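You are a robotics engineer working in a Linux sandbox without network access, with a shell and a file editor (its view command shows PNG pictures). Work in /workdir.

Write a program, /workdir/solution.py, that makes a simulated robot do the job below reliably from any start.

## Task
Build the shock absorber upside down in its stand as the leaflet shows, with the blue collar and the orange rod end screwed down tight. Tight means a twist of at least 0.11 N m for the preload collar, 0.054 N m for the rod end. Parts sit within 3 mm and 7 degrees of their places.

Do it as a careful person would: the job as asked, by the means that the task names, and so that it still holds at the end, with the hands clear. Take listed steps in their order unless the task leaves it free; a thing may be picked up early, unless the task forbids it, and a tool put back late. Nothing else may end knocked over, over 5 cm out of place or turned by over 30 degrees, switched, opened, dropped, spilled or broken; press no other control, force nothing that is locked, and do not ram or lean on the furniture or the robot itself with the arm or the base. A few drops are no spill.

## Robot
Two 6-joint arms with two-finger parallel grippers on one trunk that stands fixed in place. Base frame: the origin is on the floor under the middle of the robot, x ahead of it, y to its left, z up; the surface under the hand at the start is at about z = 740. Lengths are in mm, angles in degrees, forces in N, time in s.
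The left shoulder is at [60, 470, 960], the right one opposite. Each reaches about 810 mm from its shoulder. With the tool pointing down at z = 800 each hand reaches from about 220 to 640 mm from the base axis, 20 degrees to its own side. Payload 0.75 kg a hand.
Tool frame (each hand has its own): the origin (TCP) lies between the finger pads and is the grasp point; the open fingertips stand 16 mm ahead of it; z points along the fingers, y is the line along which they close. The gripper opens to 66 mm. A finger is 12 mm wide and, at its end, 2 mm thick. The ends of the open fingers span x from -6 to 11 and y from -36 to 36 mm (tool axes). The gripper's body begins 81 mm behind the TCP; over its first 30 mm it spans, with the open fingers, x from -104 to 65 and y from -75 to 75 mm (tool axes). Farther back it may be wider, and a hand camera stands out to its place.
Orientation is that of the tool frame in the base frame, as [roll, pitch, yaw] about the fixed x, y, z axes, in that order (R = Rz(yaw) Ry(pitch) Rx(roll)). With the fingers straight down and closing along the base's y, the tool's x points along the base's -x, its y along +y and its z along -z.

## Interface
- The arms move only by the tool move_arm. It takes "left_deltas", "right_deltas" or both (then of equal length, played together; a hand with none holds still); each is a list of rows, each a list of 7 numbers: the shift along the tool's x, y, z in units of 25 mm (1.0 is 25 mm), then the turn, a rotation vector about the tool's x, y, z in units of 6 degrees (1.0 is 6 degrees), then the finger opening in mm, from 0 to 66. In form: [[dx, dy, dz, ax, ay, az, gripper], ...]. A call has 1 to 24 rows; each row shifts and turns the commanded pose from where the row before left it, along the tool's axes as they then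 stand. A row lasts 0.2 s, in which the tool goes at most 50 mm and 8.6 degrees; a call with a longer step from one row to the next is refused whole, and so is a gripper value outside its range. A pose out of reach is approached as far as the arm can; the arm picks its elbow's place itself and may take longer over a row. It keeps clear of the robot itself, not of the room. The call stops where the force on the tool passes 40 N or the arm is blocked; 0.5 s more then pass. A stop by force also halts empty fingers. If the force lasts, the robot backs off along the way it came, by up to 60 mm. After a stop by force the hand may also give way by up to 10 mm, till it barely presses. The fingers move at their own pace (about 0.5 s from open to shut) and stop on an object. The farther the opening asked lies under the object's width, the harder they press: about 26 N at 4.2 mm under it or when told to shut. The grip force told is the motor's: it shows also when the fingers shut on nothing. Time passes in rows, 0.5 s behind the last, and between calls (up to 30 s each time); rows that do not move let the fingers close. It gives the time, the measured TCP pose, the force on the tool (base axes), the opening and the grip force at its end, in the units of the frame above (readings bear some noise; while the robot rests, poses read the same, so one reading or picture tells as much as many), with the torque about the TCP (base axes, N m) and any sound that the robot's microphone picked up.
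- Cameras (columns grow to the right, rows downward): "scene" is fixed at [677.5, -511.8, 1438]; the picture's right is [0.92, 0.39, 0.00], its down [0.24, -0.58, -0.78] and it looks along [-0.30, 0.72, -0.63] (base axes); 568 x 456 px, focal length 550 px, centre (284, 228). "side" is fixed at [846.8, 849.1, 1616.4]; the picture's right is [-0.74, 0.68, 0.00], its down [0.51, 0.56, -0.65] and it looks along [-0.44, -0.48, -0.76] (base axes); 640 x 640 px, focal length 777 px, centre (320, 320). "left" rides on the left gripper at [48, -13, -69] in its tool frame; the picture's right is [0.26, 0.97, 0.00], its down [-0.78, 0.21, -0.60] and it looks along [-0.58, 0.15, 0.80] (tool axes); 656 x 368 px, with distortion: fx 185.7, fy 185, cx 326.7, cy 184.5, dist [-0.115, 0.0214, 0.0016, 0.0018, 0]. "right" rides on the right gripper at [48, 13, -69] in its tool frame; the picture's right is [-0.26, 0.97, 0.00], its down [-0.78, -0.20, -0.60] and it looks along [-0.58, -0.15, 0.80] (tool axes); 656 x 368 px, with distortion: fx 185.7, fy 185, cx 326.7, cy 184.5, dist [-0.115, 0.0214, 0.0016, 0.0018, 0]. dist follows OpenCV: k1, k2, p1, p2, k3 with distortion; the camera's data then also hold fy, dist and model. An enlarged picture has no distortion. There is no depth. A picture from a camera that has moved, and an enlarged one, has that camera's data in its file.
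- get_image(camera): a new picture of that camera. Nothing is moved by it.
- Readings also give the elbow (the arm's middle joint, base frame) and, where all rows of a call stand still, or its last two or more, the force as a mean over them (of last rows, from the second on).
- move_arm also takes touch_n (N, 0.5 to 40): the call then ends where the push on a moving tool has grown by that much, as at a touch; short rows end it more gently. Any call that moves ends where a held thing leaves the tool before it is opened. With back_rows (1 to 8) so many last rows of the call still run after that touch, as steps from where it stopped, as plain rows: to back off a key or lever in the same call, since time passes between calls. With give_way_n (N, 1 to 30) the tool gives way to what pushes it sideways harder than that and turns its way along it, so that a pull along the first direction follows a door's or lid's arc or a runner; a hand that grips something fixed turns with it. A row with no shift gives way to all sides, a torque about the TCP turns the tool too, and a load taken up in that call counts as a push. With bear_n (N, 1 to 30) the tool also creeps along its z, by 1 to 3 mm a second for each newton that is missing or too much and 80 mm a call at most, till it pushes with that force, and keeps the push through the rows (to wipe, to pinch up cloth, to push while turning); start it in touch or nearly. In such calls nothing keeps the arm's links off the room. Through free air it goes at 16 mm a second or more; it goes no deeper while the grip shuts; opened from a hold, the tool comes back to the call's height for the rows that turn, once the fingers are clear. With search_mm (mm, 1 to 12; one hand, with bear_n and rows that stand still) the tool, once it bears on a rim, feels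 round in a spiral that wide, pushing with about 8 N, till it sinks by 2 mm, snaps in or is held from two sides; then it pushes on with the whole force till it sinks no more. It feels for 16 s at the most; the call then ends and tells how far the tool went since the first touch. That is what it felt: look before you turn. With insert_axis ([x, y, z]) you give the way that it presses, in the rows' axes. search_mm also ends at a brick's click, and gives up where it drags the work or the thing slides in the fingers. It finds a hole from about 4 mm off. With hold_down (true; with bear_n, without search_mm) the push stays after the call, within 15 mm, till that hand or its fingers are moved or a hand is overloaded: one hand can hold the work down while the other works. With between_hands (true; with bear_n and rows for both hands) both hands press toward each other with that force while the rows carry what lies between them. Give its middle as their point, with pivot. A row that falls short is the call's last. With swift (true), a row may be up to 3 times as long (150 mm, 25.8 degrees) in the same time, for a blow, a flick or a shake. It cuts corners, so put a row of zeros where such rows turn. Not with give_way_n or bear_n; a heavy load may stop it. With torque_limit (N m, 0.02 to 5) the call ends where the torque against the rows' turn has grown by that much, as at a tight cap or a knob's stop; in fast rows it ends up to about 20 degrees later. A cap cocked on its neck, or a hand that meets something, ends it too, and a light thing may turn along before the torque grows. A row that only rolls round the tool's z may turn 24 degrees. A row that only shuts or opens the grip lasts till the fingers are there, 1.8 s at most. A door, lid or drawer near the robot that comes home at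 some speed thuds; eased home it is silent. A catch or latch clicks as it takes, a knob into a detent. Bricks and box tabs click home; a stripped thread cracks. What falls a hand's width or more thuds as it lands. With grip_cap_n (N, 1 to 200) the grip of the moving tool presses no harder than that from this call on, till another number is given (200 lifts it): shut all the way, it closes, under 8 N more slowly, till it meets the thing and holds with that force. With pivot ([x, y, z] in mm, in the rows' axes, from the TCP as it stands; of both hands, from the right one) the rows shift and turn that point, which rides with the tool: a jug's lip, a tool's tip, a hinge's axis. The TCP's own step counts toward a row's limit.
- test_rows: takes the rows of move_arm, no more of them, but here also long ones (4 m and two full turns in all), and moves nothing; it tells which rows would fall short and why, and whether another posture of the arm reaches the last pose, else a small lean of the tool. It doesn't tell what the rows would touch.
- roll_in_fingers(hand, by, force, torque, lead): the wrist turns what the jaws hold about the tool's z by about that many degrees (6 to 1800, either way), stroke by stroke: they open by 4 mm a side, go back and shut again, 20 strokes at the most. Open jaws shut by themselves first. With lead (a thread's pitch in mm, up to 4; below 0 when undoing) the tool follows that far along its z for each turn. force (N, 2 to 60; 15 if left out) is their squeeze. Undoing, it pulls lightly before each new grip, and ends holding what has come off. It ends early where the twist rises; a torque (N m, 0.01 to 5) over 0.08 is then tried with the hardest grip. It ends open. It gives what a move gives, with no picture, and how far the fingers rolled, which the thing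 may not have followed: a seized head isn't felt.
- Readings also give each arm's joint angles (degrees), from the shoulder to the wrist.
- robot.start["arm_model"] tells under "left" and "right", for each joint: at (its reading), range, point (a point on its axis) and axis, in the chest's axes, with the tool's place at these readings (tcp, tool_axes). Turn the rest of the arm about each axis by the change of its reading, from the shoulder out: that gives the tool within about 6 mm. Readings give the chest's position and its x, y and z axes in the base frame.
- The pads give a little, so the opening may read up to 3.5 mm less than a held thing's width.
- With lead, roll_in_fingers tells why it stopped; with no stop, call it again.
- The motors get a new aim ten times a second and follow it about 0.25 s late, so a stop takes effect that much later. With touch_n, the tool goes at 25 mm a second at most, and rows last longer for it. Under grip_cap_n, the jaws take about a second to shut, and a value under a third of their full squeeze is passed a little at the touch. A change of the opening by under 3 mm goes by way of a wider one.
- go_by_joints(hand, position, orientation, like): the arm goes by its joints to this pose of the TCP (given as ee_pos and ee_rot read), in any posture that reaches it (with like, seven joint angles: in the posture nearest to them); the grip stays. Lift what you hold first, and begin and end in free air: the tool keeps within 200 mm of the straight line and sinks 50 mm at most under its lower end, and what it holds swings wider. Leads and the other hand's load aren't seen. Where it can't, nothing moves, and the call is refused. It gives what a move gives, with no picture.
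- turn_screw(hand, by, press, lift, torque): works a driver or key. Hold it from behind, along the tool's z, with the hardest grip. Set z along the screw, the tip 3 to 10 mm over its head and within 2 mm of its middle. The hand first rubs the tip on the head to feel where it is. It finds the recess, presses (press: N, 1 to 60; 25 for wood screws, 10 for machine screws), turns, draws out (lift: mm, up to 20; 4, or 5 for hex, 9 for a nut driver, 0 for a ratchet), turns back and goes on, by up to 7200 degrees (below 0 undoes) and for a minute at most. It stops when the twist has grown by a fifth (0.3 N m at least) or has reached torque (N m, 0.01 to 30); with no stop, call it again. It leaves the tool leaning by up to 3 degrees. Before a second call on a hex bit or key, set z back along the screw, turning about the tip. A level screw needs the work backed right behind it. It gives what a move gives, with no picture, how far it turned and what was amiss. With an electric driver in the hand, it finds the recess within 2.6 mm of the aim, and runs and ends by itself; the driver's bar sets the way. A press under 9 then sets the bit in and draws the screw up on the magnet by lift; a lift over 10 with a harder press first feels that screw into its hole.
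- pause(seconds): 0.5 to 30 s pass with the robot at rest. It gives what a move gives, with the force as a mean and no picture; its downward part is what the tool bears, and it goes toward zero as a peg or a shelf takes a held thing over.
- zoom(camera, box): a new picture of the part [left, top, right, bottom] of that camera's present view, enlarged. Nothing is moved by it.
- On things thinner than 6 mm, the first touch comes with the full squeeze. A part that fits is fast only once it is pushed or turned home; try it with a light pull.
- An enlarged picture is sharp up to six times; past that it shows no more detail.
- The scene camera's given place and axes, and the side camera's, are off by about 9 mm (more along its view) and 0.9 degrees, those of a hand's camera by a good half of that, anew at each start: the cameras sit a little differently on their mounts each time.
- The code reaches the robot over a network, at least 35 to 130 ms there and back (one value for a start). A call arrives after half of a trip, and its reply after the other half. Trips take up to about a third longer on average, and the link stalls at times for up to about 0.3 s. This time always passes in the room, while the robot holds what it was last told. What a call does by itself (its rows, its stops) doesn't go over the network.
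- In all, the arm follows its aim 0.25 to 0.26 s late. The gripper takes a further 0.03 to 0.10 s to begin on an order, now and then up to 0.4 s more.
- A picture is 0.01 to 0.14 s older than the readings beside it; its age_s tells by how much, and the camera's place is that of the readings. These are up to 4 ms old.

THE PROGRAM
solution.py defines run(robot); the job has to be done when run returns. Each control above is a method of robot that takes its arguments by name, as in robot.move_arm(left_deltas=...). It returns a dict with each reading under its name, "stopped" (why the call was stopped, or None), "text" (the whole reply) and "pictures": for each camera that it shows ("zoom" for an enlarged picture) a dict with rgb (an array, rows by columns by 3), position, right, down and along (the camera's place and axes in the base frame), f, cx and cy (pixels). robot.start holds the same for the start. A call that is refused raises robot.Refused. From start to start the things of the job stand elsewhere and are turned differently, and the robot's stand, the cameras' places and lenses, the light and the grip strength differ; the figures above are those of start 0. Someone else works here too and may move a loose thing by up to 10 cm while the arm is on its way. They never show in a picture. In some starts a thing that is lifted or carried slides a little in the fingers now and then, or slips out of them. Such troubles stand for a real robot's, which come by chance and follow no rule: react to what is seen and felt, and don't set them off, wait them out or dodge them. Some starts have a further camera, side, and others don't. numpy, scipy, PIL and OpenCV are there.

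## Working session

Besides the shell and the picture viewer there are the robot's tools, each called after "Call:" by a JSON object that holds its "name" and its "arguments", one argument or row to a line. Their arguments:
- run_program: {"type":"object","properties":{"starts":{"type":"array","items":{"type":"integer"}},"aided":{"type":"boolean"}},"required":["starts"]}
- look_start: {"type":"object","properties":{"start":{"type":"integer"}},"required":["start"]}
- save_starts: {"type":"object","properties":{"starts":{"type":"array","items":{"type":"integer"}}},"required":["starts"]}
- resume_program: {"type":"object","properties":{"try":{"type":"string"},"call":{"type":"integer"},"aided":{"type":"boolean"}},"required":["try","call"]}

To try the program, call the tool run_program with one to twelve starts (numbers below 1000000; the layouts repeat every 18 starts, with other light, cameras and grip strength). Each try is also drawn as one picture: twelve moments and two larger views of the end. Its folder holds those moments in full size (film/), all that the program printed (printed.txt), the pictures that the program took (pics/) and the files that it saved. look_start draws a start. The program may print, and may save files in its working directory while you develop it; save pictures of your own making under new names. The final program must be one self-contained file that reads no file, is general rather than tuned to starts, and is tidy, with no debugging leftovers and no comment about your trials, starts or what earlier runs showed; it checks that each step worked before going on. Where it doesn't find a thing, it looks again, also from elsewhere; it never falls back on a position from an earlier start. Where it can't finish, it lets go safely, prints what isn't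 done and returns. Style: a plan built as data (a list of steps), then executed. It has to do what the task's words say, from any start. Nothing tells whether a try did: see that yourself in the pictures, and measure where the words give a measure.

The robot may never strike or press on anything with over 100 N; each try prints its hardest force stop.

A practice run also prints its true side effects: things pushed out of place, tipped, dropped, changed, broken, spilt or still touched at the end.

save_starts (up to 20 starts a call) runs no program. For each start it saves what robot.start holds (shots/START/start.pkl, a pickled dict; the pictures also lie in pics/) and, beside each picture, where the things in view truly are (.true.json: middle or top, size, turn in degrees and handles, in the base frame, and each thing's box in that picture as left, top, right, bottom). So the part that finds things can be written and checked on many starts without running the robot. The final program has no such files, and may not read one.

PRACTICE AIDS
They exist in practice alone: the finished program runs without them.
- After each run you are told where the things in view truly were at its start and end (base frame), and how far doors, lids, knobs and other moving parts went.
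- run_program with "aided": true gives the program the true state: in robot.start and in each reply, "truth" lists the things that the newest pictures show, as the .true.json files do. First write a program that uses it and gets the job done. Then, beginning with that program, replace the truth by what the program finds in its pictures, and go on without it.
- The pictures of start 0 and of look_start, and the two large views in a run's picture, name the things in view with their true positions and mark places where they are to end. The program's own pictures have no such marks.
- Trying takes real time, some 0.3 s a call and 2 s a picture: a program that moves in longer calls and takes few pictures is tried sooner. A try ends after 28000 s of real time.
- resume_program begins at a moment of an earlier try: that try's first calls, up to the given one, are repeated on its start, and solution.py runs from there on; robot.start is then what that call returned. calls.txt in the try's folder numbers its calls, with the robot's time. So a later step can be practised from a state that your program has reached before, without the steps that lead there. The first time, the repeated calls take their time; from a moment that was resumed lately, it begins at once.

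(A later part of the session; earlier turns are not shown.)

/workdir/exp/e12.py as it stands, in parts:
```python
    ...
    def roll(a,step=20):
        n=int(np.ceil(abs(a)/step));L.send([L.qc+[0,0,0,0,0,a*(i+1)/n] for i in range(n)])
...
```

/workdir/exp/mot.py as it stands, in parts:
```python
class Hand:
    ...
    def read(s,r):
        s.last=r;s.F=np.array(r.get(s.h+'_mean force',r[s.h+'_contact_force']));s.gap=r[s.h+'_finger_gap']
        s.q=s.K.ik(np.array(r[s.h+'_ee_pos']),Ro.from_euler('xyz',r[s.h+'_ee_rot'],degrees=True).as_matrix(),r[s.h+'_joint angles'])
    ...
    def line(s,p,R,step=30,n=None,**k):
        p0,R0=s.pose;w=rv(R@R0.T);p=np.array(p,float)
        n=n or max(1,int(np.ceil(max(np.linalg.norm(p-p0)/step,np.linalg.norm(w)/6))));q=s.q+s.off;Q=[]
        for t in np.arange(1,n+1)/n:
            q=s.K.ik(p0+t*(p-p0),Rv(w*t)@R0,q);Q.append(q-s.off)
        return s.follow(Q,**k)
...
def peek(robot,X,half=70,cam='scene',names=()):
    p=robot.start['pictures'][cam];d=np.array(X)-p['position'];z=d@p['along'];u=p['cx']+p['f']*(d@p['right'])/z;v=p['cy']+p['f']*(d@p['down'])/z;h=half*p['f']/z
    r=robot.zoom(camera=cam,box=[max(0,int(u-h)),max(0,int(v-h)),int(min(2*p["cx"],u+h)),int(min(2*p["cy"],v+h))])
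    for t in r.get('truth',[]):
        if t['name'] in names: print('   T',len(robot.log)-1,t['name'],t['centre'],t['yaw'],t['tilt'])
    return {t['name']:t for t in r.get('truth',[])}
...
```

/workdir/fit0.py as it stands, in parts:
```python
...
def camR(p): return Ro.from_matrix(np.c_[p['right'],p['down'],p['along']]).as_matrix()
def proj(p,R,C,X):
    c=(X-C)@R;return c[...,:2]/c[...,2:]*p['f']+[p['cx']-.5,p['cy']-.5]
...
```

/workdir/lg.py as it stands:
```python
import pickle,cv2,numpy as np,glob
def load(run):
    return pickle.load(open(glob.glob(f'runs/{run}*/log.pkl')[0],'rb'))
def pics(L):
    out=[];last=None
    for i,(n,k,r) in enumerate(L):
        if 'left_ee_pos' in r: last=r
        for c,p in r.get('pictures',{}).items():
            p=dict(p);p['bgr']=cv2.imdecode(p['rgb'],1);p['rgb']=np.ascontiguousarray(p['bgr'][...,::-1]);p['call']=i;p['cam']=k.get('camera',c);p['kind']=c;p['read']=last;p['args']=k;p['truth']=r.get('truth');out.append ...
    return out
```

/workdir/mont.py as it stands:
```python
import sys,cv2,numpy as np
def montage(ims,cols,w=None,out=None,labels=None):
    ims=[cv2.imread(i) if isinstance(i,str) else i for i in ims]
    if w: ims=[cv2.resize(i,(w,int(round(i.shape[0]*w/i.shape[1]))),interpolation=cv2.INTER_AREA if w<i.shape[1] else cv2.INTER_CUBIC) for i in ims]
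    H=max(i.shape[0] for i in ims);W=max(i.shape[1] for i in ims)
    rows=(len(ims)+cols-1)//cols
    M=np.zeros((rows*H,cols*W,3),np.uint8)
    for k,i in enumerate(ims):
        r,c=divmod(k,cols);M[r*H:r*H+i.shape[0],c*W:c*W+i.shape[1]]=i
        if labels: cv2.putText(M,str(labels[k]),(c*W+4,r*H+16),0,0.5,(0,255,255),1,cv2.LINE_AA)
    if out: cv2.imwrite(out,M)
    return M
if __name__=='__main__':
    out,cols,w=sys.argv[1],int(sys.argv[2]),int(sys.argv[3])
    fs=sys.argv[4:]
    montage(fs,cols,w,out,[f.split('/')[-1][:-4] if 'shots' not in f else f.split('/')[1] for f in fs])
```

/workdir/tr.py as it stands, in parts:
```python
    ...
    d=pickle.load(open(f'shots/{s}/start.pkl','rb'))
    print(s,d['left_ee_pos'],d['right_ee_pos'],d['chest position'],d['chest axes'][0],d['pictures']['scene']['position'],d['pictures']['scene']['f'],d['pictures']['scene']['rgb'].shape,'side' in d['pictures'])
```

```bash
cd /workdir; cat > an4.py <<'E'
from fit0 import *
from mont import montage
L=load('022_start0');P=[p for p in pics(L) if p['kind']=='zoom'];ims=[]
for p,(a,b,o) in zip(P,[(1,2,0),(0,2,0),(1,2,0),(1,0,-90)]):
    r=p['read'];T=np.array(r['right_ee_pos']);R=Ro.from_euler('xyz',r['right_ee_rot'],degrees=True).as_matrix()
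    u=np.arange(-140,140,.5);v=np.arange(-260,40,.5) if b==2 else np.arange(-150,150,.5)
    X=T+u[None,:,None]*R[:,a]+v[:,None,None]*R[:,b]+o*R[:,2];uv=proj(p,camR(p),np.array(p['position']),X).astype(np.float32)
    im=cv2.remap(p['bgr'],uv[...,0],uv[...,1],1);im=(255*(im/255.)**.55).astype(np.uint8)
    for k in range(-250,150,50):
        x=int((k-u[0])*2);y=int((k-v[0])*2);cv2.line(im,(x,0),(x,600),(0,0,255),1);cv2.line(im,(0,y),(600,y),(0,0,255),1);cv2.putText(im,str(k),(x,595),0,.4,(0,255,255));cv2.putText(im,str(k),(0,y),0,.4,(0,255,255))
    ims.append(im)
montage(ims,2,560,'v/a.jpg',['y-z','x-z','y-z','y-x'])
E
python3 an4.py
```

```text
(no output)
```

View /workdir/v/a.jpg

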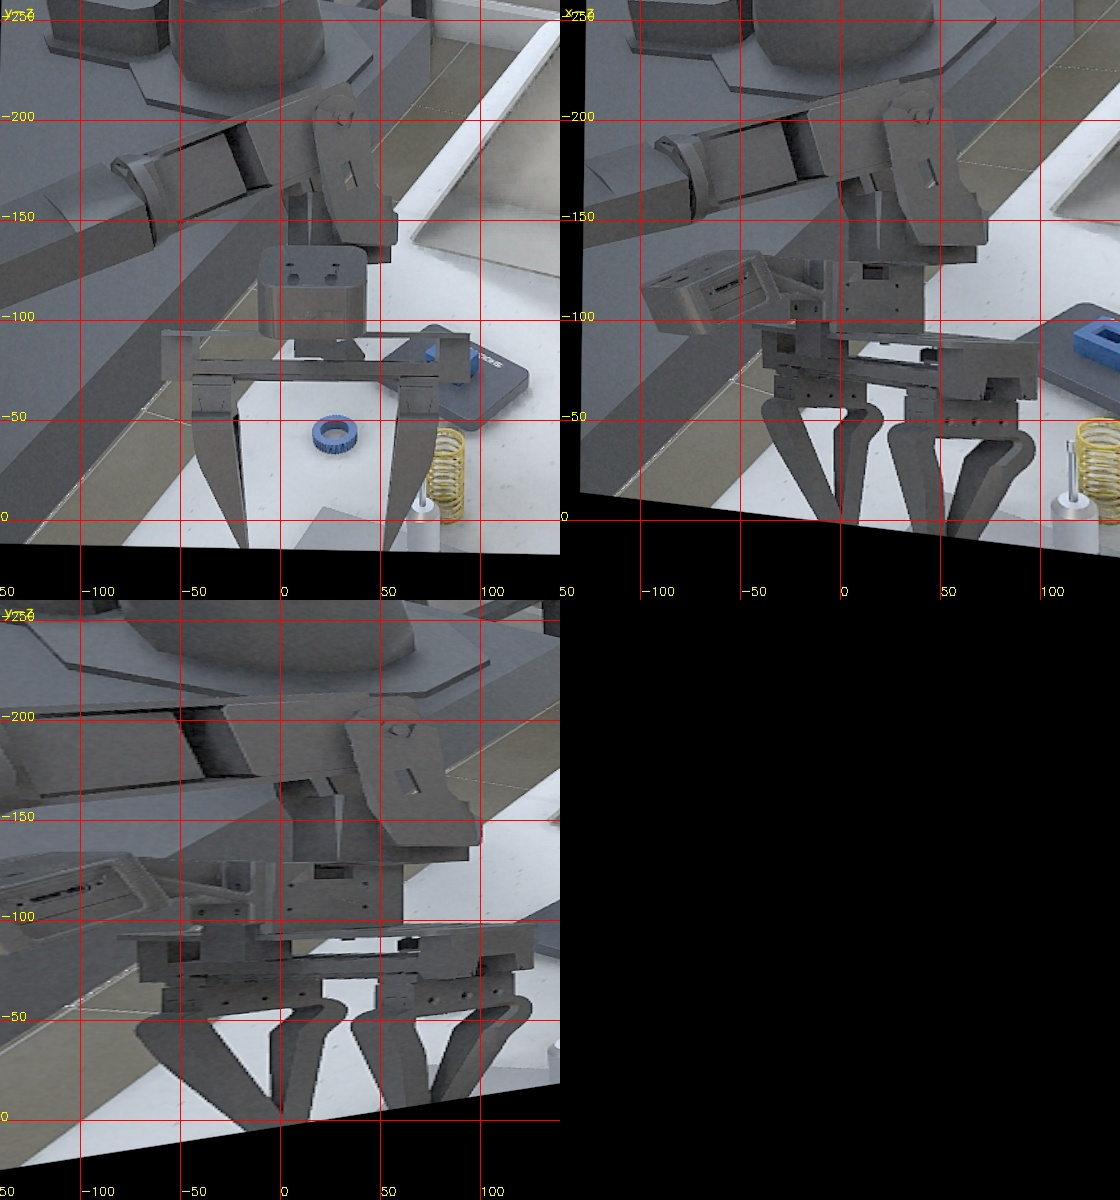

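```bash
cd /workdir
python3 - <<'E'
from fit0 import *
from mont import montage
L=pickle.load(open('runs/005_start3/log.pkl','rb'));P=[p for p in pics(L) if p['kind']=='zoom']
montage([(255*(p['bgr']/255.)**.5).astype(np.uint8) for p in [P[0],P[1],P[2],P[3],P[6],P[7]]],2,656,'v/a.jpg',[f"{p['cam']} {p['read']['left_finger_gap']} {p['read']['right_finger_gap']}" for p in [P[0],P[1],P[2],P[3],P[6],P[7]]])
print({k:v for k,v in P[0].items() if k not in('rgb','bgr','read','truth')})
print({k:v for k,v in L[0][2]['pictures']['left'].items() if k not in('rgb','bgr','read','truth')})
E
cat an2.py
```

```text
{'position': array([ 328.3,   82.7, 1030.9]), 'right': array([-0.26,  0.97,  0.01]), 'down': array([0.78, 0.2 , 0.6 ]), 'along': array([ 0.57,  0.16, -0.8 ]), 'f': 576.0, 'cx': 328.1, 'cy': 248.8, 'age_s': 0.043, 'call': 5, 'cam': 'left', 'kind': 'zoom', 'args': {'camera': 'left', 'box': [227, 110, 427, 222]}}
{'position': array([ 304.5,  212.4, 1101.2]), 'right': array([-0.25,  0.97,  0.01]), 'down': array([0.79, 0.2 , 0.59]), 'along': array([ 0.57,  0.16, -0.81]), 'f': 185.7, 'cx': 326.7, 'cy': 184.5, 'fy': 185.0, 'dist': array([-0.12,  0.02,  0.  ,  0.  ,  0.  ]), 'model': 'radial', 'age_s': 0.042}
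from fit0 import *
from mont import montage
import sys
def solids(D):
    return [np.vstack([rrect(96,72,D[0],0),rrect(96,72,D[0],D[1])]),np.vstack([rrect(D[2],D[3],0,D[6]),rrect(D[2],D[3],0,30)]),rrect(D[4],D[5],0,30)]
D=np.array([8,11.5,30,24,17,11,12.])
for run in sys.argv[1:]:
    L=pickle.load(open(f'runs/{run}/log.pkl','rb'));P=[p for p in pics(L) if p['kind']=='zoom'][10:]
    T=[t for t in L[0][2]['truth'] if t['name']=='shock stand'][0];W=lambda X:X@Rv([0,0,T['yaw']]).T+[*T['centre'][:2],740]
    V=[]
    for i,p in enumerate(P):
        im=cv2.GaussianBlur(p['rgb'].astype(np.float32),(0,0),.8);im/=np.median(im.reshape(-1,3),0);p['ch']=[-im.mean(2),im[...,2]-im[...,0],-im[...,2]]
        m=((im[...,2]>1.8*im[...,0])&(im[...,2]>1.45*im[...,1])&(im[...,2]>.4)).astype(np.uint8);n,lab,st,ce=cv2.connectedComponentsWithStats(m)
        R,C=camR(p),p['position'].copy();u=proj(p,R,C,W(np.array([0,0,30.])))
        ks=[k for k in range(1,n) if st[k,4]>300]
        if not ks or i==2:continue
        k=min(ks,key=lambda k:np.linalg.norm(ce[k]-u));d=R@np.r_[(ce[k]-[p['cx'],p['cy']])/p['f'],1];S=W(np.array([0,0,30.]));C=S-d/np.linalg.norm(d)*(np.linalg.norm(S-C)-8)
        V.append([i,p,R,C])
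    for it,rng in enumerate([25,20,15,10,6,4,3,3,2,2]):
        obs=[]
        for v in V:
            i,p,R,C=v;o=[]
            for j,S in enumerate(solids(D)):
                uv=proj(p,R,C,W(S));a,b,t,n=hull_samples(uv);X=W(S[a]*(1-t[:,None])+S[b]*t[:,None]);e,g=search(p['ch'][j],proj(p,R,C,X),n,rng if j<2 else min(rng,2));ok=g>[.05,.015,.02][j]
                o.append((a[ok],b[ok],t[ok,None],n[ok],e[ok]))
            def res(x,D,p=p,R=R,C=C,o=o): return np.concatenate([((proj(p,Rv(x[3:])@R,C+x[:3],W(S[a]*(1-t)+S[b]*t))-e)*n).sum(1) for S,(a,b,t,n,e) in zip(solids(D),o)])
            s=least_squares(lambda x:np.r_[res(x,D),x*.1],np.zeros(6),loss='soft_l1',f_scale=rng/6,max_nfev=15);v[2]=Rv(s.x[3:])@R;v[3]=C+s.x[:3]
            r=res(s.x,D);w=1/np.sqrt(1+(r/.5)**2);J=np.array([(res(s.x+d[:6],D+d[6:])-r)/1e-3 for d in np.eye(13)*1e-3]).T*w[:,None]
            Qm=np.linalg.qr(J[:,:6])[0];obs.append((J[:,6:]-Qm@(Qm.T@J[:,6:]),r*w,np.median(abs(r))))
        if it>3: D=D-np.linalg.lstsq(np.vstack([o[0] for o in obs]),np.concatenate([o[1] for o in obs]),rcond=None)[0]
    print(run,D,np.array([o[2] for o in obs]))
    out=[]
    for (i,p,R,C),o in zip(V,obs):
        if o[2]<.4: out.append((i,R,C))
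    pickle.dump(out,open(f'runs/{run}/pnp.pkl','wb'))
```

View /workdir/v/a.jpg

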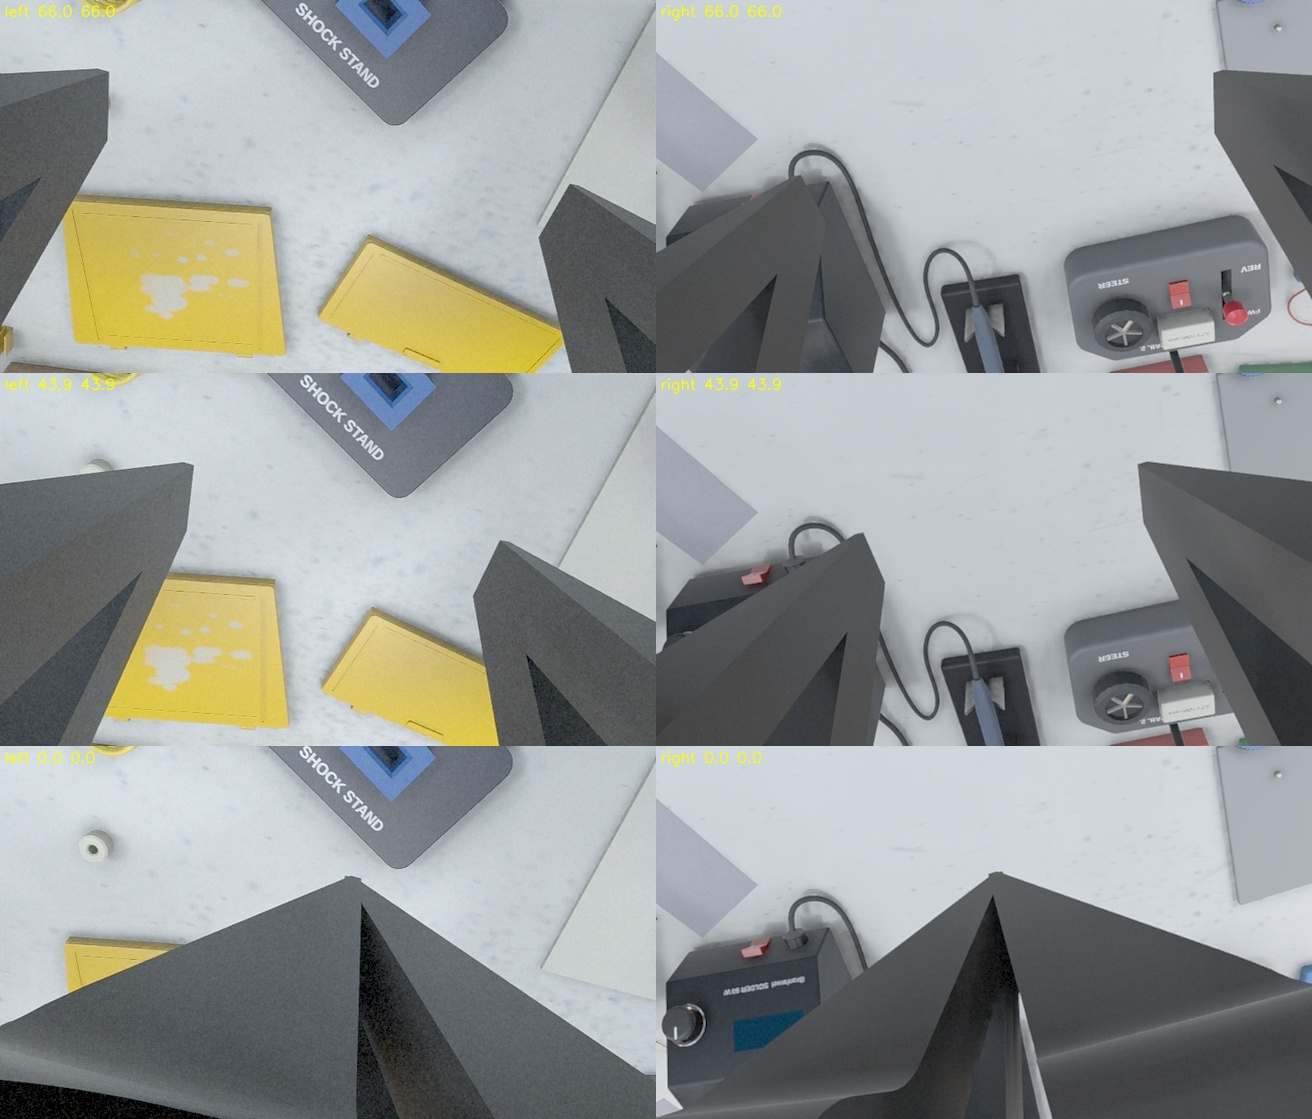

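```bash
mkdir -p /workdir/src /workdir/dev && cd /workdir && cat > src/00_head.py <<'E'
"""Build a shock absorber upside down in its stand.

Things are found by their colours in the hand cameras and measured by fitting
their outlines. The same fits calibrate each camera (against its own fingers)
and each arm (against the stand and the holder). One arm builds; the other
fetches what lies out of its reach. The job itself is the list PLAN at the end.

Lengths are in mm, angles in degrees, poses are 4 x 4 matrices.
"""
from dataclasses import dataclass
from itertools import product

import cv2
import numpy as np
from scipy.ndimage import maximum_filter
from scipy.optimize import least_squares
from scipy.spatial.transform import Rotation

TABLE = 740.0
X, Y, Z = np.eye(3)


class Trouble(Exception):
    """A step did not work out; it may be tried again."""


# ---------------------------------------------------------------- geometry

def unit(v):
    return v / (np.linalg.norm(v, axis=-1, keepdims=True) + 1e-12)


def norm(v):
    return np.linalg.norm(v, axis=-1)


def wrap(angle, period=360.0):
    return (angle + period / 2) % period - period / 2


def shift(v):
    """Pose(s) that shift by the vector(s) v."""
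    v = np.asarray(v, float)
    pose = np.tile(np.eye(4), v.shape[:-1] + (1, 1))
    pose[..., :3, 3] = v
    return pose


def turn(axis, angle=1.0):
    """Pose(s) that turn by the rotation vector(s) axis * angle."""
    vector = np.asarray(angle, float)[..., None] * axis
    pose = shift(np.zeros(vector.shape))
    matrix = Rotation.from_rotvec(vector.reshape(-1, 3), degrees=True).as_matrix()
    pose[..., :3, :3] = matrix.reshape(vector.shape + (3,))
    return pose


def rotation_vector(pose):
    return Rotation.from_matrix(pose[..., :3, :3]).as_rotvec(degrees=True)


def origin(pose):
    return pose[..., :3, 3]


def axis_of(pose):
    return pose[..., :3, 2]


def inverse(pose):
    return np.linalg.inv(pose)


def carry(pose, points):
    """Points given in the frame(s) pose, in the outer frame."""
    points = np.asarray(points, float)
    if points.ndim == 1:
        return pose[..., :3, :3] @ points + origin(pose)
    return points @ np.swapaxes(pose[..., :3, :3], -1, -2) + origin(pose)[..., None, :]


def turned_about(pose, point, vector):
    return shift(point) @ turn(vector) @ shift(-point) @ pose


def angle_between(a, b):
    return np.degrees(np.arccos(np.clip((unit(a) * unit(b)).sum(-1), -1, 1)))


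def swing(a, b):
    """The rotation vector that takes direction a to direction b."""
    return unit(np.cross(a, b)) * angle_between(a, b)


def heading(v):
    return np.degrees(np.arctan2(v[..., 1], v[..., 0]))


def yaw_of(pose):
    return heading(pose[..., :3, 0])


def between(a, b, fractions):
    """Poses on the straight way from pose a to pose b."""
    fractions = np.asarray(fractions, float)
    poses = turn(rotation_vector(b @ inverse(a)), fractions) @ a
    poses[:, :3, 3] = origin(a) + np.outer(fractions, origin(b) - origin(a))
    return poses


E
cat > src/10_shapes.py <<'E'
# ------------------------------------------------------------------ shapes

class Piece:
    """A convex solid spanned between two rings of corners, in one colour.

    A piece without thickness is a mark on another one, such as a hole's mouth.
    """

    def __init__(self, lower, upper, colour=None):
        self.colour = colour
        self.corners = np.vstack([lower, upper])
        self.flat = np.allclose(lower, upper)
        self.middle = self.corners.mean(0)
        n = len(lower)
        this, following = np.arange(n), (np.arange(n) + 1) % n
        top = unit(np.cross(upper - upper.mean(0), upper[following] - upper.mean(0)).sum(0))
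        sides = unit(np.cross(lower[following] - lower, top if self.flat else upper - lower))
        self.normals = np.vstack([sides, -top, top])
        self.offsets = (self.normals * np.vstack([lower, lower[0], upper[0]])).sum(1)
        self.edges = np.vstack([np.c_[this, following], np.c_[this, following] + n,
                                np.c_[this, this + n]])
        self.faces = np.vstack([np.c_[this, np.full(n, n)], np.c_[this, np.full(n, n + 1)],
                                np.c_[this, (this - 1) % n]])

    def outline(self, eye):
        """The ends of the edges that bound the piece as seen from eye."""
        front = self.normals @ eye > self.offsets
        if self.flat:
            seen = (self.faces[:, 1] == len(front) - 1) & front[-1]
        else:
            seen = front[self.faces[:, 0]] != front[self.faces[:, 1]]
        return self.corners[self.edges[seen]]

    def hides(self, points, eye, margin=0.0):
        """Which points lie behind the piece, grown by margin, as seen from eye."""
        if self.flat:
            return np.zeros(len(points), bool)
        room = self.offsets + margin - points @ self.normals.T
        rate = unit(eye - points) @ self.normals.T + 1e-12
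        enter = np.where(rate < 0, room / rate, 0.0).max(1)
        leave = np.where(rate > 0, room / rate, np.inf).min(1)
        return leave > np.maximum(enter, 0) + 0.05


def circle(radius, z):
    a = np.linspace(0, 2 * np.pi, 40, endpoint=False)
    return np.c_[radius * np.cos(a), radius * np.sin(a), np.full(len(a), z)]


def rectangle(length, width, z, radius=0.0):
    arc = np.linspace(0, np.pi / 2, 6 if radius else 1)
    return np.array([[sx * (length / 2 - radius) + radius * np.cos(a + k * np.pi / 2),
                      sy * (width / 2 - radius) + radius * np.sin(a + k * np.pi / 2), z]
                     for k, (sx, sy) in enumerate([(1, 1), (-1, 1), (-1, -1), (1, -1)])
                     for a in arc])


def cone(z0, z1, r0, r1, colour=None, at=np.eye(4)):
    return Piece(carry(at, circle(r0, z0)), carry(at, circle(r1, z1)), colour)


def drum(z0, z1, radius, colour=None, at=np.eye(4)):
    return cone(z0, z1, radius, radius, colour, at)


def hole(z, radius, at=np.eye(4)):
    return drum(z, z, radius, None, at)


def slab(z0, z1, length, width, colour=None, radius=0.0, at=np.eye(4)):
    return Piece(carry(at, rectangle(length, width, z0, radius)),
                 carry(at, rectangle(length, width, z1, radius)), colour)


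# A finger's cross-sections: z, half width, inner and outer face beyond half the opening.
FINGER = ((-30.0, 24.0, 4.0, 22.0), (16.0, 6.0, -1.0, 1.0))


def fingers(gap):
    """The two fingers, in the tool's frame."""
    rings = [rectangle(2 * half, outer - inner, z) + Y * (gap + inner + outer) / 2
             for z, half, inner, outer in FINGER]
    return [Piece(*(carry(turn(Z, side), ring) for ring in rings), "black") for side in (0, 180)]


FLIP = turn(X, 180)
SHAPES = {
    "stand": [slab(0, 12.3, 96, 72, "slate", 8), slab(12, 30, 30.6, 24.6, "blue"),
              slab(30, 30, 17.6, 11.4)],
}


E
cat > src/20_vision.py <<'E'
# ------------------------------------------------------------------ vision

def ramp(value, low, high):
    return np.clip((value - low) / (high - low), 0, 1)


class View:
    """An enlarged picture, with its camera's pose and what stands in the way of it."""

    def __init__(self, picture, camera, blinds=()):
        self.camera = camera
        self.blinds = list(blinds)
        self.focal = picture["f"]
        self.centre = np.array([picture["cx"], picture["cy"]]) - 0.5
        rgb = picture["rgb"].astype(np.float32)
        self.size = np.array(rgb.shape[1::-1])
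        soft = cv2.GaussianBlur(rgb, (0, 0), 1.2) + 6
        white = self._white(soft[::4, ::4].reshape(-1, 3))
        self.tones = np.sqrt((cv2.GaussianBlur(rgb, (0, 0), 0.8) + 6) / white)
        red, green, blue = np.moveaxis(np.log(soft / white), 2, 0)
        self.light = (soft / white).mean(2)
        self.redness, self.yellowness = red - green, green - blue
        self._colours = {}

    @staticmethod
    def _white(pixels):
        """The colour of the table, taken from the light and nearly grey pixels."""
        tint = pixels.max(1) / pixels.min(1)
        grey = pixels[tint <= max(1.3, np.percentile(tint, 20))]
        light = grey.mean(1)
        level = np.percentile(light, 80)
        plain = grey[(light > 0.6 * level) & (grey.max(1) < 252)]
        cast = np.median(unit(plain if len(plain) > 50 else grey), 0)
        return (cast / cast.mean() * level).astype(np.float32)

    def colour(self, name):
        """How much each pixel has the named colour, from 0 to 1."""
        if name not in self._colours:
            self._colours[name] = COLOURS[name](self.redness, self.yellowness, self.light).astype(np.float32)
        return self._colours[name]

    def project(self, points, camera=None):
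        camera = self.camera if camera is None else camera
        local = (points - origin(camera)) @ camera[:3, :3]
        return local[..., :2] / np.maximum(local[..., 2:], 1) * self.focal + self.centre

    def scale(self, point):
        """Pixels per mm at a point."""
        return self.focal / max((point - origin(self.camera)) @ axis_of(self.camera), 30)

    def point(self, pixel, height):
        """The point at this height that a pixel shows."""
        ray = self.camera[:3, :3] @ np.r_[(pixel - self.centre) / self.focal, 1]
        return origin(self.camera) + ray * (height - origin(self.camera)[2]) / min(ray[2], -1e-3)

    def shows(self, points, blinds=True):
        pixels = self.project(points)
        seen = ((pixels > 3) & (pixels < self.size - 4)).all(1)
        for shape, pose in self.blinds if blinds else ():
            back = inverse(pose)
            for piece in shape:
                seen &= ~piece.hides(carry(back, points), carry(back, origin(self.camera)), 0.4)
        return seen

    def edges(self, shape, pose, window, blinds=True):
        """Sample a shape's outline and seek the picture's edge across each sample.

        Gives the samples in the shape's frame, and for each its normal in the
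        picture, the edge's pixel and a weight for how clear that edge is.
        """
        eye = carry(inverse(pose), origin(self.camera))
        steps = np.arange(-window - 2, window + 3)
        found = [(np.zeros((0, 3)), np.zeros((0, 2)), np.zeros((0, 2)), np.zeros(0))]
        for piece in shape:
            ends = piece.outline(eye)
            if not len(ends):
                continue
            span = np.diff(self.project(carry(pose, ends)), axis=1)[:, 0]
            total = np.r_[0, np.cumsum(np.minimum(norm(span), 1000))]
            at = np.arange(1.5, total[-1], 3.0)
            k = np.searchsorted(total, at) - 1
            share = ((at - total[k]) / np.diff(total)[k])[:, None]
            points = ends[k, 0] * (1 - share) + ends[k, 1] * share
            seen = self.shows(carry(pose, points), blinds)
            for other in shape:
                if other is not piece:
                    seen &= ~other.hides(points, eye)
            if not seen.any():
                continue
            points, along = points[seen], unit(span[k[seen]])
            pixels = self.project(carry(pose, points))
            normals = along[:, ::-1] * [1, -1]
            normals *= np.sign(((pixels - self.project(carry(pose, piece.middle))) * normals).sum(1))[:, None]
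            lines = pixels[:, None] + steps[:, None] * normals[:, None]

            def slope(image):
                profile = sum(cv2.remap(image, (lines + side * along[:, None]).astype(np.float32), None,
                                        cv2.INTER_LINEAR, borderMode=cv2.BORDER_REPLICATE) for side in (-1, 0, 1))
                return (profile[:, :-2] - profile[:, 2:]) / 3

            contrast = norm(slope(self.tones ** 2)) 
            clarity = norm(slope(self.tones))
            appeal = np.minimum(clarity, 0.15) + 0.1 * clarity
            if piece.colour:
                appeal = appeal * (1 + np.clip(6 * slope(self.colour(piece.colour)), -0.7, 2))
            peak = (contrast[:, 1:-1] >= contrast[:, :-2]) & (contrast[:, 1:-1] >= contrast[:, 2:])
            best = np.argmax(peak * appeal[:, 1:-1] * np.exp(-0.5 * (steps[2:-2] / window) ** 2), 1)
            rows = np.arange(len(best))
            a, b, c = (contrast[rows, best + i] for i in range(3))
            offset = steps[best + 2] + 0.5 * np.clip((a - c) / (a - 2 * b + c - 1e-9), -1, 1)
            weights = peak[rows, best] * ramp(clarity[rows, best + 1], 0.02, 0.08)
            found.append((points, normals, pixels + offset[:, None] * normals, weights))
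        return [np.concatenate(column) for column in zip(*found)]

    def misses(self, edges, pose, camera=None):
        """By how many pixels the samples of a shape at pose miss their edges."""
        points, normals, pixels, _ = edges
        return ((self.project(carry(pose, points), camera) - pixels) * normals).sum(1)

    def agreement(self, shape, pose, blinds=True):
        """The share of a shape's visible outline that the picture bears out."""
        edges = self.edges(shape, pose, 3, blinds)
        return ((abs(self.misses(edges, pose)) < 1.3) & (edges[3] > 0.2)).sum() / (len(edges[3]) + 4)


COLOURS = {
    "blue": lambda r, y, light: ramp(-r - y, 0.3, 0.6),
    "slate": lambda r, y, light: ramp(light, 0.65, 0.45) * ramp(abs(r + y), 0.6, 0.3),
    "black": lambda r, y, light: ramp(light, 0.5, 0.3),
}


def softened(misses, weights, window):
    """Residuals under a Cauchy loss that narrows with the search window."""
    scale = 0.2 * window
    return weights * np.sign(misses) * np.sqrt(np.log1p((misses / scale) ** 2)) * 0.6


def fit(view, shape, pose, spread, axes=np.eye(4), slack=2.0, blinds=True):
    """Fit a shape's outline to a picture, starting up to slack mm off.

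    spread tells how far pose may be off along and about the given axes.
    """
    about = shift(origin(pose) - origin(axes)) @ axes
    rest = inverse(about) @ pose

    def moved(x):
        step = x * spread
        return about @ shift(step[:3]) @ turn(step[3:]) @ rest

    x = np.zeros(6)
    widest = max(4.0, slack * view.scale(origin(pose)))
    for window in np.geomspace(widest, 2, 6).round().astype(int):
        edges = view.edges(shape, moved(x), window, blinds)
        x = least_squares(lambda x: np.r_[softened(view.misses(edges, moved(x)), edges[3], window), x],
                          x, method="lm", max_nfev=60).x
    return moved(x)


E
cat > src/30_kin.py <<'E'
# -------------------------------------------------------------- kinematics

class Linkage:
    """An arm's geometry. Its angles: heading, upper arm, elbow, forearm roll, wrist, tool roll."""

    FLANGE = turn(Y, 90)

    def __init__(self, start, hand):
        model = start["arm_model"][hand]
        chest = np.round(start["chest position"])
        points = np.array(model["point"])
        self.shoulder = chest + points[1]
        self.upper, self.fore = norm(points[3] - points[1]), norm(points[5] - points[3])
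        self.tool = norm(model["tcp"] - points[5])
        pose = shift(chest + model["tcp"])
        pose[:3, :3] = np.transpose(model["tool_axes"])
        used = [0, 1, 3, 4, 5, 6]
        zero = (self.angles(pose) - np.array(model["at"])[used]) * [0, 1, 1, 0, 1, 0]
        self.low, self.high = np.array(model["range"])[used].T + zero

    def joints(self, q):
        """The elbow's place and the tool's pose."""
        q = np.moveaxis(np.asarray(q, float), -1, 0)
        elbow = shift(self.shoulder) @ turn(Z, q[0]) @ turn(Y, q[1]) @ shift(X * self.upper)
        wrist = elbow @ turn(Y, q[2]) @ shift(X * self.fore) @ turn(X, q[3]) @ turn(Y, q[4])
        return origin(elbow), wrist @ turn(X, q[5]) @ shift(X * self.tool) @ self.FLANGE

    def pose(self, q):
        return self.joints(q)[1]

    def angles(self, pose):
        """The angles for a pose, elbow up and wrist bent; out of reach the elbow is straight."""
        reach = origin(pose) - axis_of(pose) * self.tool - self.shoulder
        length = norm(reach)
        cosine = (length ** 2 - self.upper ** 2 - self.fore ** 2) / (2 * self.upper * self.fore)
        elbow = np.arccos(np.clip(cosine, -1, 1))
        raised = np.arctan2(self.fore * np.sin(elbow), self.upper + self.fore * np.cos(elbow))
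        upper, elbow = np.degrees([-np.arcsin(reach[..., 2] / length) - raised, elbow])
        m = turn(Y, -upper - elbow) @ turn(Z, -heading(reach)) @ pose @ self.FLANGE.T
        wrist = np.degrees([np.arctan2(m[..., 1, 0], -m[..., 2, 0]), np.arccos(np.clip(m[..., 0, 0], -1, 1)),
                            np.arctan2(m[..., 0, 1], m[..., 0, 2])])
        return np.stack([heading(reach), upper, elbow, *wrist], -1)


def read_pose(reply, hand):
    pose = shift(reply[hand + "_ee_pos"])
    pose[:3, :3] = Rotation.from_euler("xyz", reply[hand + "_ee_rot"], degrees=True).as_matrix()
    return pose


def camera_pose(picture):
    pose = shift(picture["position"])
    pose[:3, :3] = Rotation.from_matrix(np.c_[picture["right"], picture["down"], picture["along"]]).as_matrix()
    return pose


E
cat > dev/lib.py <<'E'
import glob,sys,pickle,time,os
sys.path.insert(0,'/workdir')
for _f in sorted(glob.glob('/workdir/src/*.py')): exec(compile(open(_f).read(),_f,'exec'))
from lg import pics
from mont import montage
np.set_printoptions(precision=2,suppress=True,linewidth=200)
def loadrun(r): return pickle.load(open(sorted(glob.glob(f'/workdir/runs/{r}/log.pkl'))[-1],'rb'))
def draw(bgr,view,items,gamma=.6,k=1):
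    im=(255*(bgr/255.)**gamma).astype(np.uint8);im=cv2.resize(im,None,fx=k,fy=k,interpolation=cv2.INTER_CUBIC)
    for shape,pose,*b in items:
        e=view.edges(shape,pose,3,*b);m=view.misses(e,pose)
        for u,mm,w in zip(view.project(carry(pose,e[0])),m,e[3]):
            x,y=((u+.5)*k).astype(int);im[y:y+1+(k>1),x:x+1+(k>1)]=(0,255,0) if abs(mm)<1.3 and w>.2 else (0,0,255)
    return im
def vec(T): return np.r_[origin(T),rotation_vector(T)]
def mk(x): return shift(x[:3])@turn(x[3:6])
E
cat > dev/t1.py <<'E'
from lib import *
import lib
for s in (0,3,12,500003):
    st=pickle.load(open(f'/workdir/shots/{s}/start.pkl','rb'))
    for h in ('left','right'):
        K=Linkage(st,h);P=read_pose(st,h);q=K.angles(P);print(st['chest position'],K.shoulder,round(K.upper,2),round(K.fore,2),round(K.tool,2),q,st[h+'_joint angles'],abs(K.pose(q)-P).max().round(4),vec(inverse(P)@camera_pose(st['pictures'][h])),st['pictures'][h]['f'])
print(K.low,K.high)
E
cd dev && python3 t1.py
```

```text
[-0.0, 0.2, 960.0] [ 60. 470. 960.] 305.81 300.02 199.72 [-40.64 -70.59  82.47   0.07  78.97 -40.45] [40.6, 8.1, 0.0, 93.7, 0.0, 79.0, 40.4] 0.0 [ 47.39 -12.53 -69.74 -31.03 -24.01  72.43] 185.7
[-0.0, 0.2, 960.0] [  60. -470.  960.] 305.83 300.03 199.73 [ 53.66 -54.25  55.7    0.07  89.47  53.46] [53.7, 24.6, 0.0, 66.8, 0.1, 89.6, 53.4] 0.0 [ 46.39  12.   -70.37 -25.57 -33.42 100.73] 185.7
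[0.1, 0.2, 959.9] [ 60. 470. 960.] 305.84 300.1 199.73 [-40.   -74.04  78.48  -0.06  86.42 -39.79] [40.0, 4.8, 0.0, 89.7, 0.1, 86.5, 39.8] 0.0 [ 47.51 -12.56 -69.64 -31.16 -23.78  72.46] 185.7
[0.1, 0.2, 959.9] [  60. -470.  960.] 305.86 300.04 199.72 [ 51.58 -64.57  60.12  -0.05  95.31  51.37] [51.5, 14.2, 0.0, 71.3, 0.0, 95.3, 51.3] 0.0 [ 46.67  11.4  -70.14 -25.65 -33.17 100.88] 185.7
[0.0, -0.2, 959.9] [ 60. 470. 960.] 305.84 299.98 199.72 [-31.53 -74.78  71.2   -0.03  94.38 -31.53] [31.5, 4.0, 0.0, 82.4, 0.1, 94.4, 31.4] 0.0 [ 47.75 -12.71 -69.61 -31.15 -23.99  72.43] 185.7
[0.0, -0.2, 959.9] [  60. -470.  960.] 305.88 300.01 199.73 [ 56.04 -43.16  42.05   0.18  92.08  55.74] [56.0, 35.6, 0.0, 53.4, 0.2, 92.0, 55.7] 0.0 [ 49.19  11.8  -70.05 -25.76 -33.3  100.77] 185.7
[0.1, -0.1, 959.9] [ 60. 470. 960.] 305.82 299.93 199.72 [ -8.39 -81.16  92.25  -0.12  79.7   -8.47] [8.4, -2.4, 0.0, 103.5, 0.1, 79.8, 8.4] 0.0 [ 47.9  -12.42 -69.74 -31.18 -23.91  72.41] 185.7
[0.1, -0.1, 959.9] [  60. -470.  960.] 305.88 300.04 199.73 [ 57.34 -35.39  25.36   0.07 101.03  57.15] [57.4, 43.4, 0.0, 36.5, 0.0, 101.1, 57.1] 0.0 [ 47.88  14.29 -70.11 -25.72 -33.33 100.68] 185.7
[-175.   -182.82   -9.12 -175.   -105.08 -175.  ] [175.    -8.82 166.88 175.   125.92 175.  ]
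```

```bash
cd /workdir/dev && cat > t2.py <<'E'
from lib import *
import lib
INIT={12:([6.6,-1.9,-4.2,.7,.2,1.1],[-1.26,.28,-.48,2.37,1.57]),3:([-6.6,1,10.7,.3,.1,.6],[-1.74,-.33,.86,4.22,-.41]),30:([-.6,-.9,5.2,.2,-.3,.2],[-1.26,.28,-.48,2.37,1.57])}
D=[];x0=[]
for s,(m,o) in INIT.items():
    L=loadrun(f'005_start{s}');K=Linkage(L[0][2],'left');P=[p for p in pics(L) if p['kind']=='zoom' and p['cam']=='left']
    T=[t for t in L[0][2]['truth'] if t['name']=='shock stand'][0]
    M=shift(np.array(m[:3])+[47.8,-12.8,-69.6])@turn(np.array(m[3:]))@turn(np.array([-31.17,-23.95,72.4]))
    for p in P: p['q']=K.angles(read_pose(p['read'],'left'));p['gap']=p['read']['left_finger_gap'];p['v']=View(p,None)
    D.append((K,M,P,T));x0.append(np.r_[np.zeros(6),np.array(o+[0])*[-1,1,1,-1,1,1],T['centre'][:2],740,T['yaw']])
# finger parameters
f0=np.array([22,4,19,6,-1,1,0,0,0,16.])
def fing(f,gap):
    lib.FINGER=((-30,f[0],f[1],f[2]),(f[9],f[3],f[4],f[5]))
    rings=[rectangle(2*h,o-i,z)+Y*(gap+i+o)/2 for z,h,i,o in lib.FINGER]
    return [Piece(*(carry(turn(Z,sd),r)+X*dx+Y*f[8] for r,dx in zip(rings,f[6:8])),'black') for sd in (0,180)]
f=f0.copy();x=np.array(x0)
def cam(i,p,x): K,M,P,T=D[i];return K.pose(p['q']+x[6:12])@M@mk(x)
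# stand PnP
for i,(K,M,P,T) in enumerate(D):
    S=shift(x[i,12:15])@turn(Z,x[i,15])
    for p in P[5:]:
        v=p['v'];v.camera=cam(i,p,x[i]);v.blinds=[(fing(f,p['gap']),v.camera@inverse(M))]
        F=fit(v,SHAPES['stand'],S,np.array([20,20,20,5,5,5.]),slack=4);p['ag']=v.agreement(SHAPES['stand'],F);p['pnp']=inverse(v.camera)@F
    print(np.array([p['ag'] for p in P[5:]]))
# fingers in tool frame with mounts fixed first
def bary(sh,pts):
    C=np.vstack([p.corners for p in sh]);E=np.vstack([p.edges+8*k for k,p in enumerate(sh)]);a,b=C[E[:,0]],C[E[:,1]]
    t=np.clip(((pts[:,None]-a)*(b-a)).sum(2)/((b-a)**2).sum(1),0,1);d=norm(a+t[...,None]*(b-a)-pts[:,None]);k=d.argmin(1);return E[k],t[np.arange(len(k)),k][:,None]
for it,w in enumerate([40,30,20,12,8,5,3,2,2]):
    O=[]
    for i,(K,M,P,T) in enumerate(D):
        for p in P[:5]:
            v=p['v'];v.camera=M@mk(x[i]);v.blinds=[];sh=fing(f,p['gap']);e=v.edges(sh,np.eye(4),w);e[3]=e[3]*(e[0][:,2]>-20);O.append((i,p,e,*bary(sh,e[0])))
    def res(y):
        f=y[:10];x=y[10:].reshape(3,16);r=[]
        for i,p,e,E,t in O:
            C=np.vstack([q.corners for q in fing(f,p['gap'])]);r.append(softened(p['v'].misses([C[E[:,0]]*(1-t)+C[E[:,1]]*t,*e[1:]],np.eye(4),D[i][1]@mk(x[i])),e[3],w))
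        r.append((f-f0)*[.1,.1,.1,.1,.1,.1,.1,.1,.1,.5]);r.append(((x-x0)*([.05]*6+[.2]*6+[2,2,20,2])).ravel())
        for i,(K,M,P,T) in enumerate(D):
            G=[p for p in P[5:] if p['ag']>.7];S=shift(x[i,12:15])@turn(Z,x[i,15])
            F=K.pose(np.array([p['q'] for p in G])+x[i,6:12])@M@mk(x[i])@np.array([p['pnp'] for p in G])
            e=np.c_[origin(F)-origin(S),rotation_vector(F@inverse(S))];res.e[i]=e;e=e/[.4,.4,.4,.25,.25,.2];r.append((np.sign(e)*np.sqrt(np.log1p((e/2)**2))*2).ravel())
        return np.concatenate(r)
    res.e=[0]*3
    y=least_squares(res,np.r_[f,x.ravel()],max_nfev=4,x_scale='jac').x;f=y[:10];x=y[10:].reshape(3,16);res(y);print(w,f)
print(x);print([np.median(abs(e),0)*1.48 for e in res.e])
pickle.dump({s:(D[i][1]@mk(x[i]),x[i,6:12]) for i,s in enumerate(INIT)},open('cal.pkl','wb'))
ims=[]
for i,(K,M,P,T) in enumerate(D):
    for p in (P[0],P[2]): ims.append(draw(p['bgr'],p['v'],[(fing(f,p['gap']),np.eye(4))]))
montage(ims,2,656,'../v/a.jpg')
E
time python3 t2.py
```

```text
[0.96 0.98 0.92 0.97 0.97 0.81 0.95 0.98 0.96 0.8  0.85 0.76 0.94 0.86 0.97 0.91 0.97 0.9  0.96 0.98 0.95 0.94 0.95 0.91 0.92 0.97]
[0.95 0.98 0.94 0.98 0.98 0.99 0.98 0.98 0.98 0.99 0.99 0.99 0.98 0.98 0.98 0.92 0.85 0.91 0.99 0.98 0.92 0.84 0.9  0.71 0.97 0.98]
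[0.95 0.98 0.92 0.97 0.94 0.95 0.96 0.98 0.94 0.94 0.77 0.76 0.93 0.77 0.97 0.96 0.95 0.95 0.97 0.96 0.93 0.94 0.93 0.92 0.94 0.97]
40 [18.62  4.27 20.67  4.8  -0.03  0.6  -0.4   3.83  0.03 15.4 ]
30 [17.57  3.9  19.99  5.1  -0.14  0.59  0.52  3.55 -0.05 15.5 ]
20 [17.52  3.8  19.84  5.08 -0.15  0.65  0.62  3.56 -0.04 15.43]
12 [17.55  3.81 19.66  5.08 -0.11  0.75  0.66  3.5   0.03 15.48]
8 [17.69  3.94 19.58  5.07 -0.09  0.86  0.52  3.45  0.08 15.54]
5 [17.88  4.12 19.48  5.02 -0.07  1.25  0.31  3.35  0.09 15.61]
3 [17.94  4.21 19.58  4.98 -0.05  1.62  0.13  3.24  0.09 15.73]
2 [17.89  4.26 20.08  4.97 -0.03  1.73 -0.04  3.18  0.05 15.84]
2 [17.67  4.32 21.67  4.99 -0.05  1.66 -0.38  3.23  0.   15.81]
[[  -0.02    0.07    0.71    0.09    0.17   -0.33    1.27    0.25   -0.42   -2.42    1.58    0.32  454.54  183.25  740.   -171.47]
 [  -0.09    0.32    1.16    0.27    0.16   -0.16    1.79   -0.36    0.76   -4.29   -0.15    0.34  374.69  115.26  740.     62.58]
 [   0.07   -0.2     0.74    0.11    0.06   -0.22    1.19    0.16   -0.33   -2.28    1.58    0.14  454.37  183.38  740.   -171.42]]
[array([0.41, 0.39, 0.39, 0.13, 0.36, 0.09]), array([0.27, 0.32, 0.22, 0.11, 0.18, 0.1 ]), array([0.25, 0.36, 0.28, 0.24, 0.24, 0.09])]
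real	0m26.011s
user	0m28.024s
sys	0m1.088s
```

View /workdir/v/a.jpg

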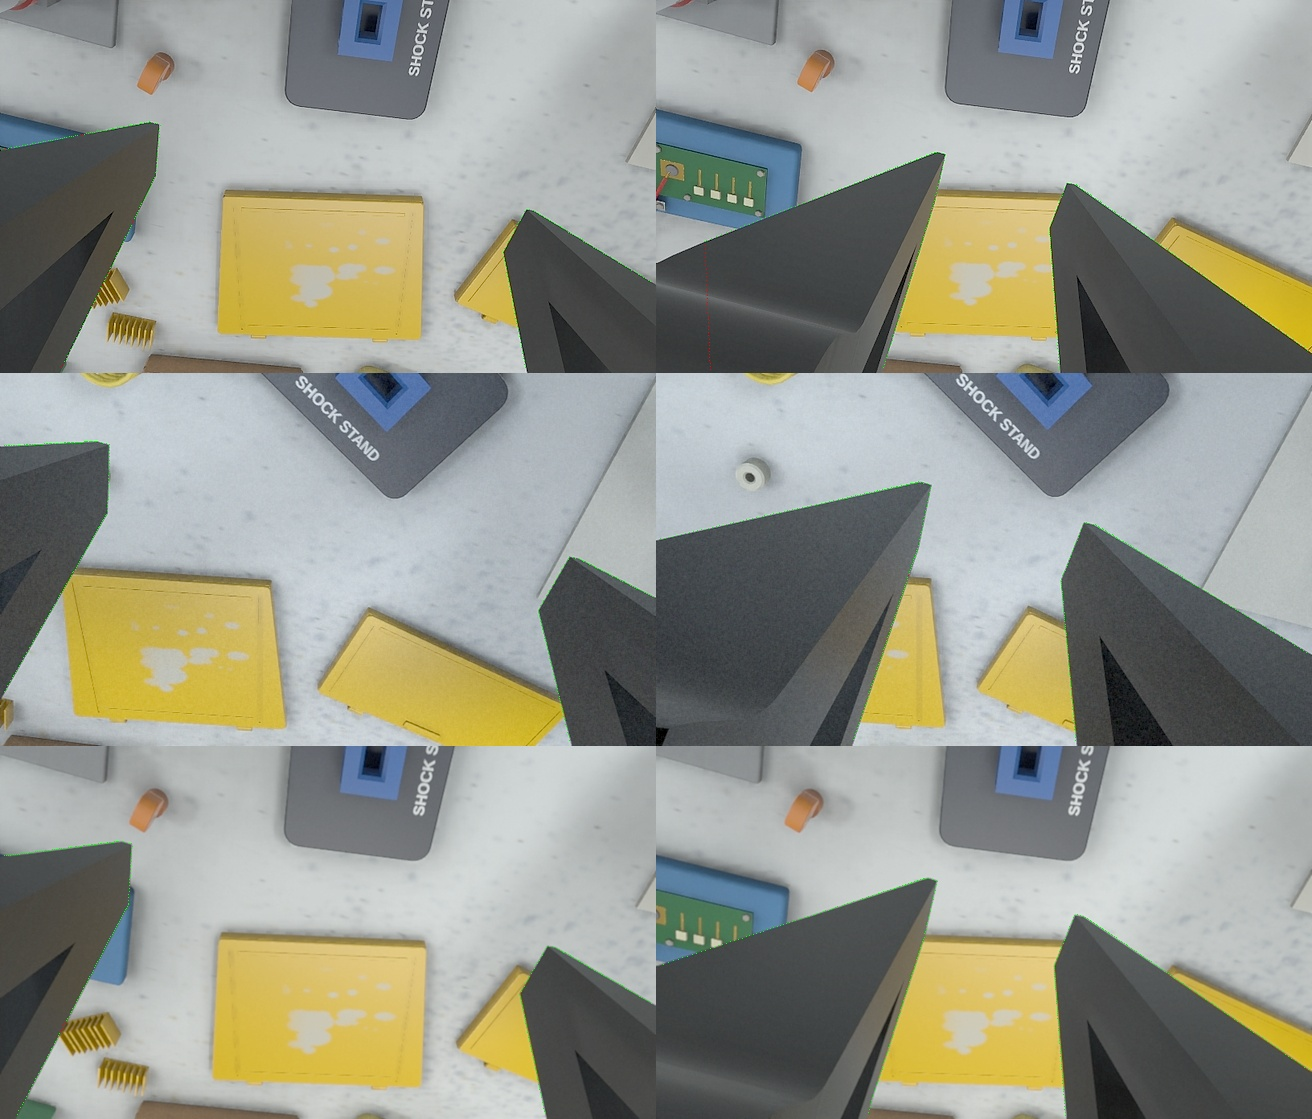

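```bash
cd /workdir/dev
cat > t3.py <<'E'
from lib import *
def get(run,call): return [p for p in pics(loadrun(run)) if p['call']==call][0]['bgr']
def crop(im,x,y,w,h,g=.6): return cv2.resize((255*(im[y:y+h,x:x+w]/255.)**g).astype(np.uint8),(400,int(400*h/w)),interpolation=cv2.INTER_CUBIC)
for r in ('009_start30','002_start14','004_start0','008_start7','006_start30'):
    try: print(r,[(p['call'],p['cam']) for p in pics(loadrun(r))][:30])
    except Exception as e: print(r,os.listdir('../runs/'+r))
P=[p for p in pics(loadrun('009_start30')) if p['kind']=='zoom']
ims=[crop(get('015_start30',19),250,120,160,160),crop(get('015_start30',35),170,0,280,280),crop(get('017_start30',81),170,30,280,280),crop(get('018_start30',23),220,90,220,220),crop(get('016_start30',84),200,110,200,200)]
ims+=[crop(p['bgr'],100,0,373,373) for p in P[1:4]]
montage(ims,4,400,'../v/a.jpg')
E
python3 t3.py
```

```text
009_start30 [(0, 'scene'), (0, 'right'), (0, 'left'), (0, 'side'), (8, 'scene'), (10, 'scene'), (20, 'scene'), (21, 'left'), (32, 'scene'), (33, 'left'), (35, 'scene'), (38, 'scene'), (51, 'scene'), (52, 'left'), (61, 'left'), (72, 'scene'), (73, 'left')]
002_start14 ['film', 'calls.txt', 'solution.py', 'printed.txt', 'pics', 'film.png']
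004_start0 ['film', 'calls.txt', 'solution.py', 'printed.txt', 'pics', 'log.pkl', 'film.png']
008_start7 [(0, 'scene'), (0, 'right'), (0, 'left'), (0, 'side')]
006_start30 [(0, 'scene'), (0, 'right'), (0, 'left'), (0, 'side'), (3, 'scene'), (4, 'side'), (14, 'scene'), (16, 'scene'), (26, 'scene'), (34, 'scene'), (36, 'scene'), (39, 'scene'), (46, 'scene'), (56, 'scene'), (57, 'left'), (65, 'left'), (73, 'scene'), (74, 'left')]
```

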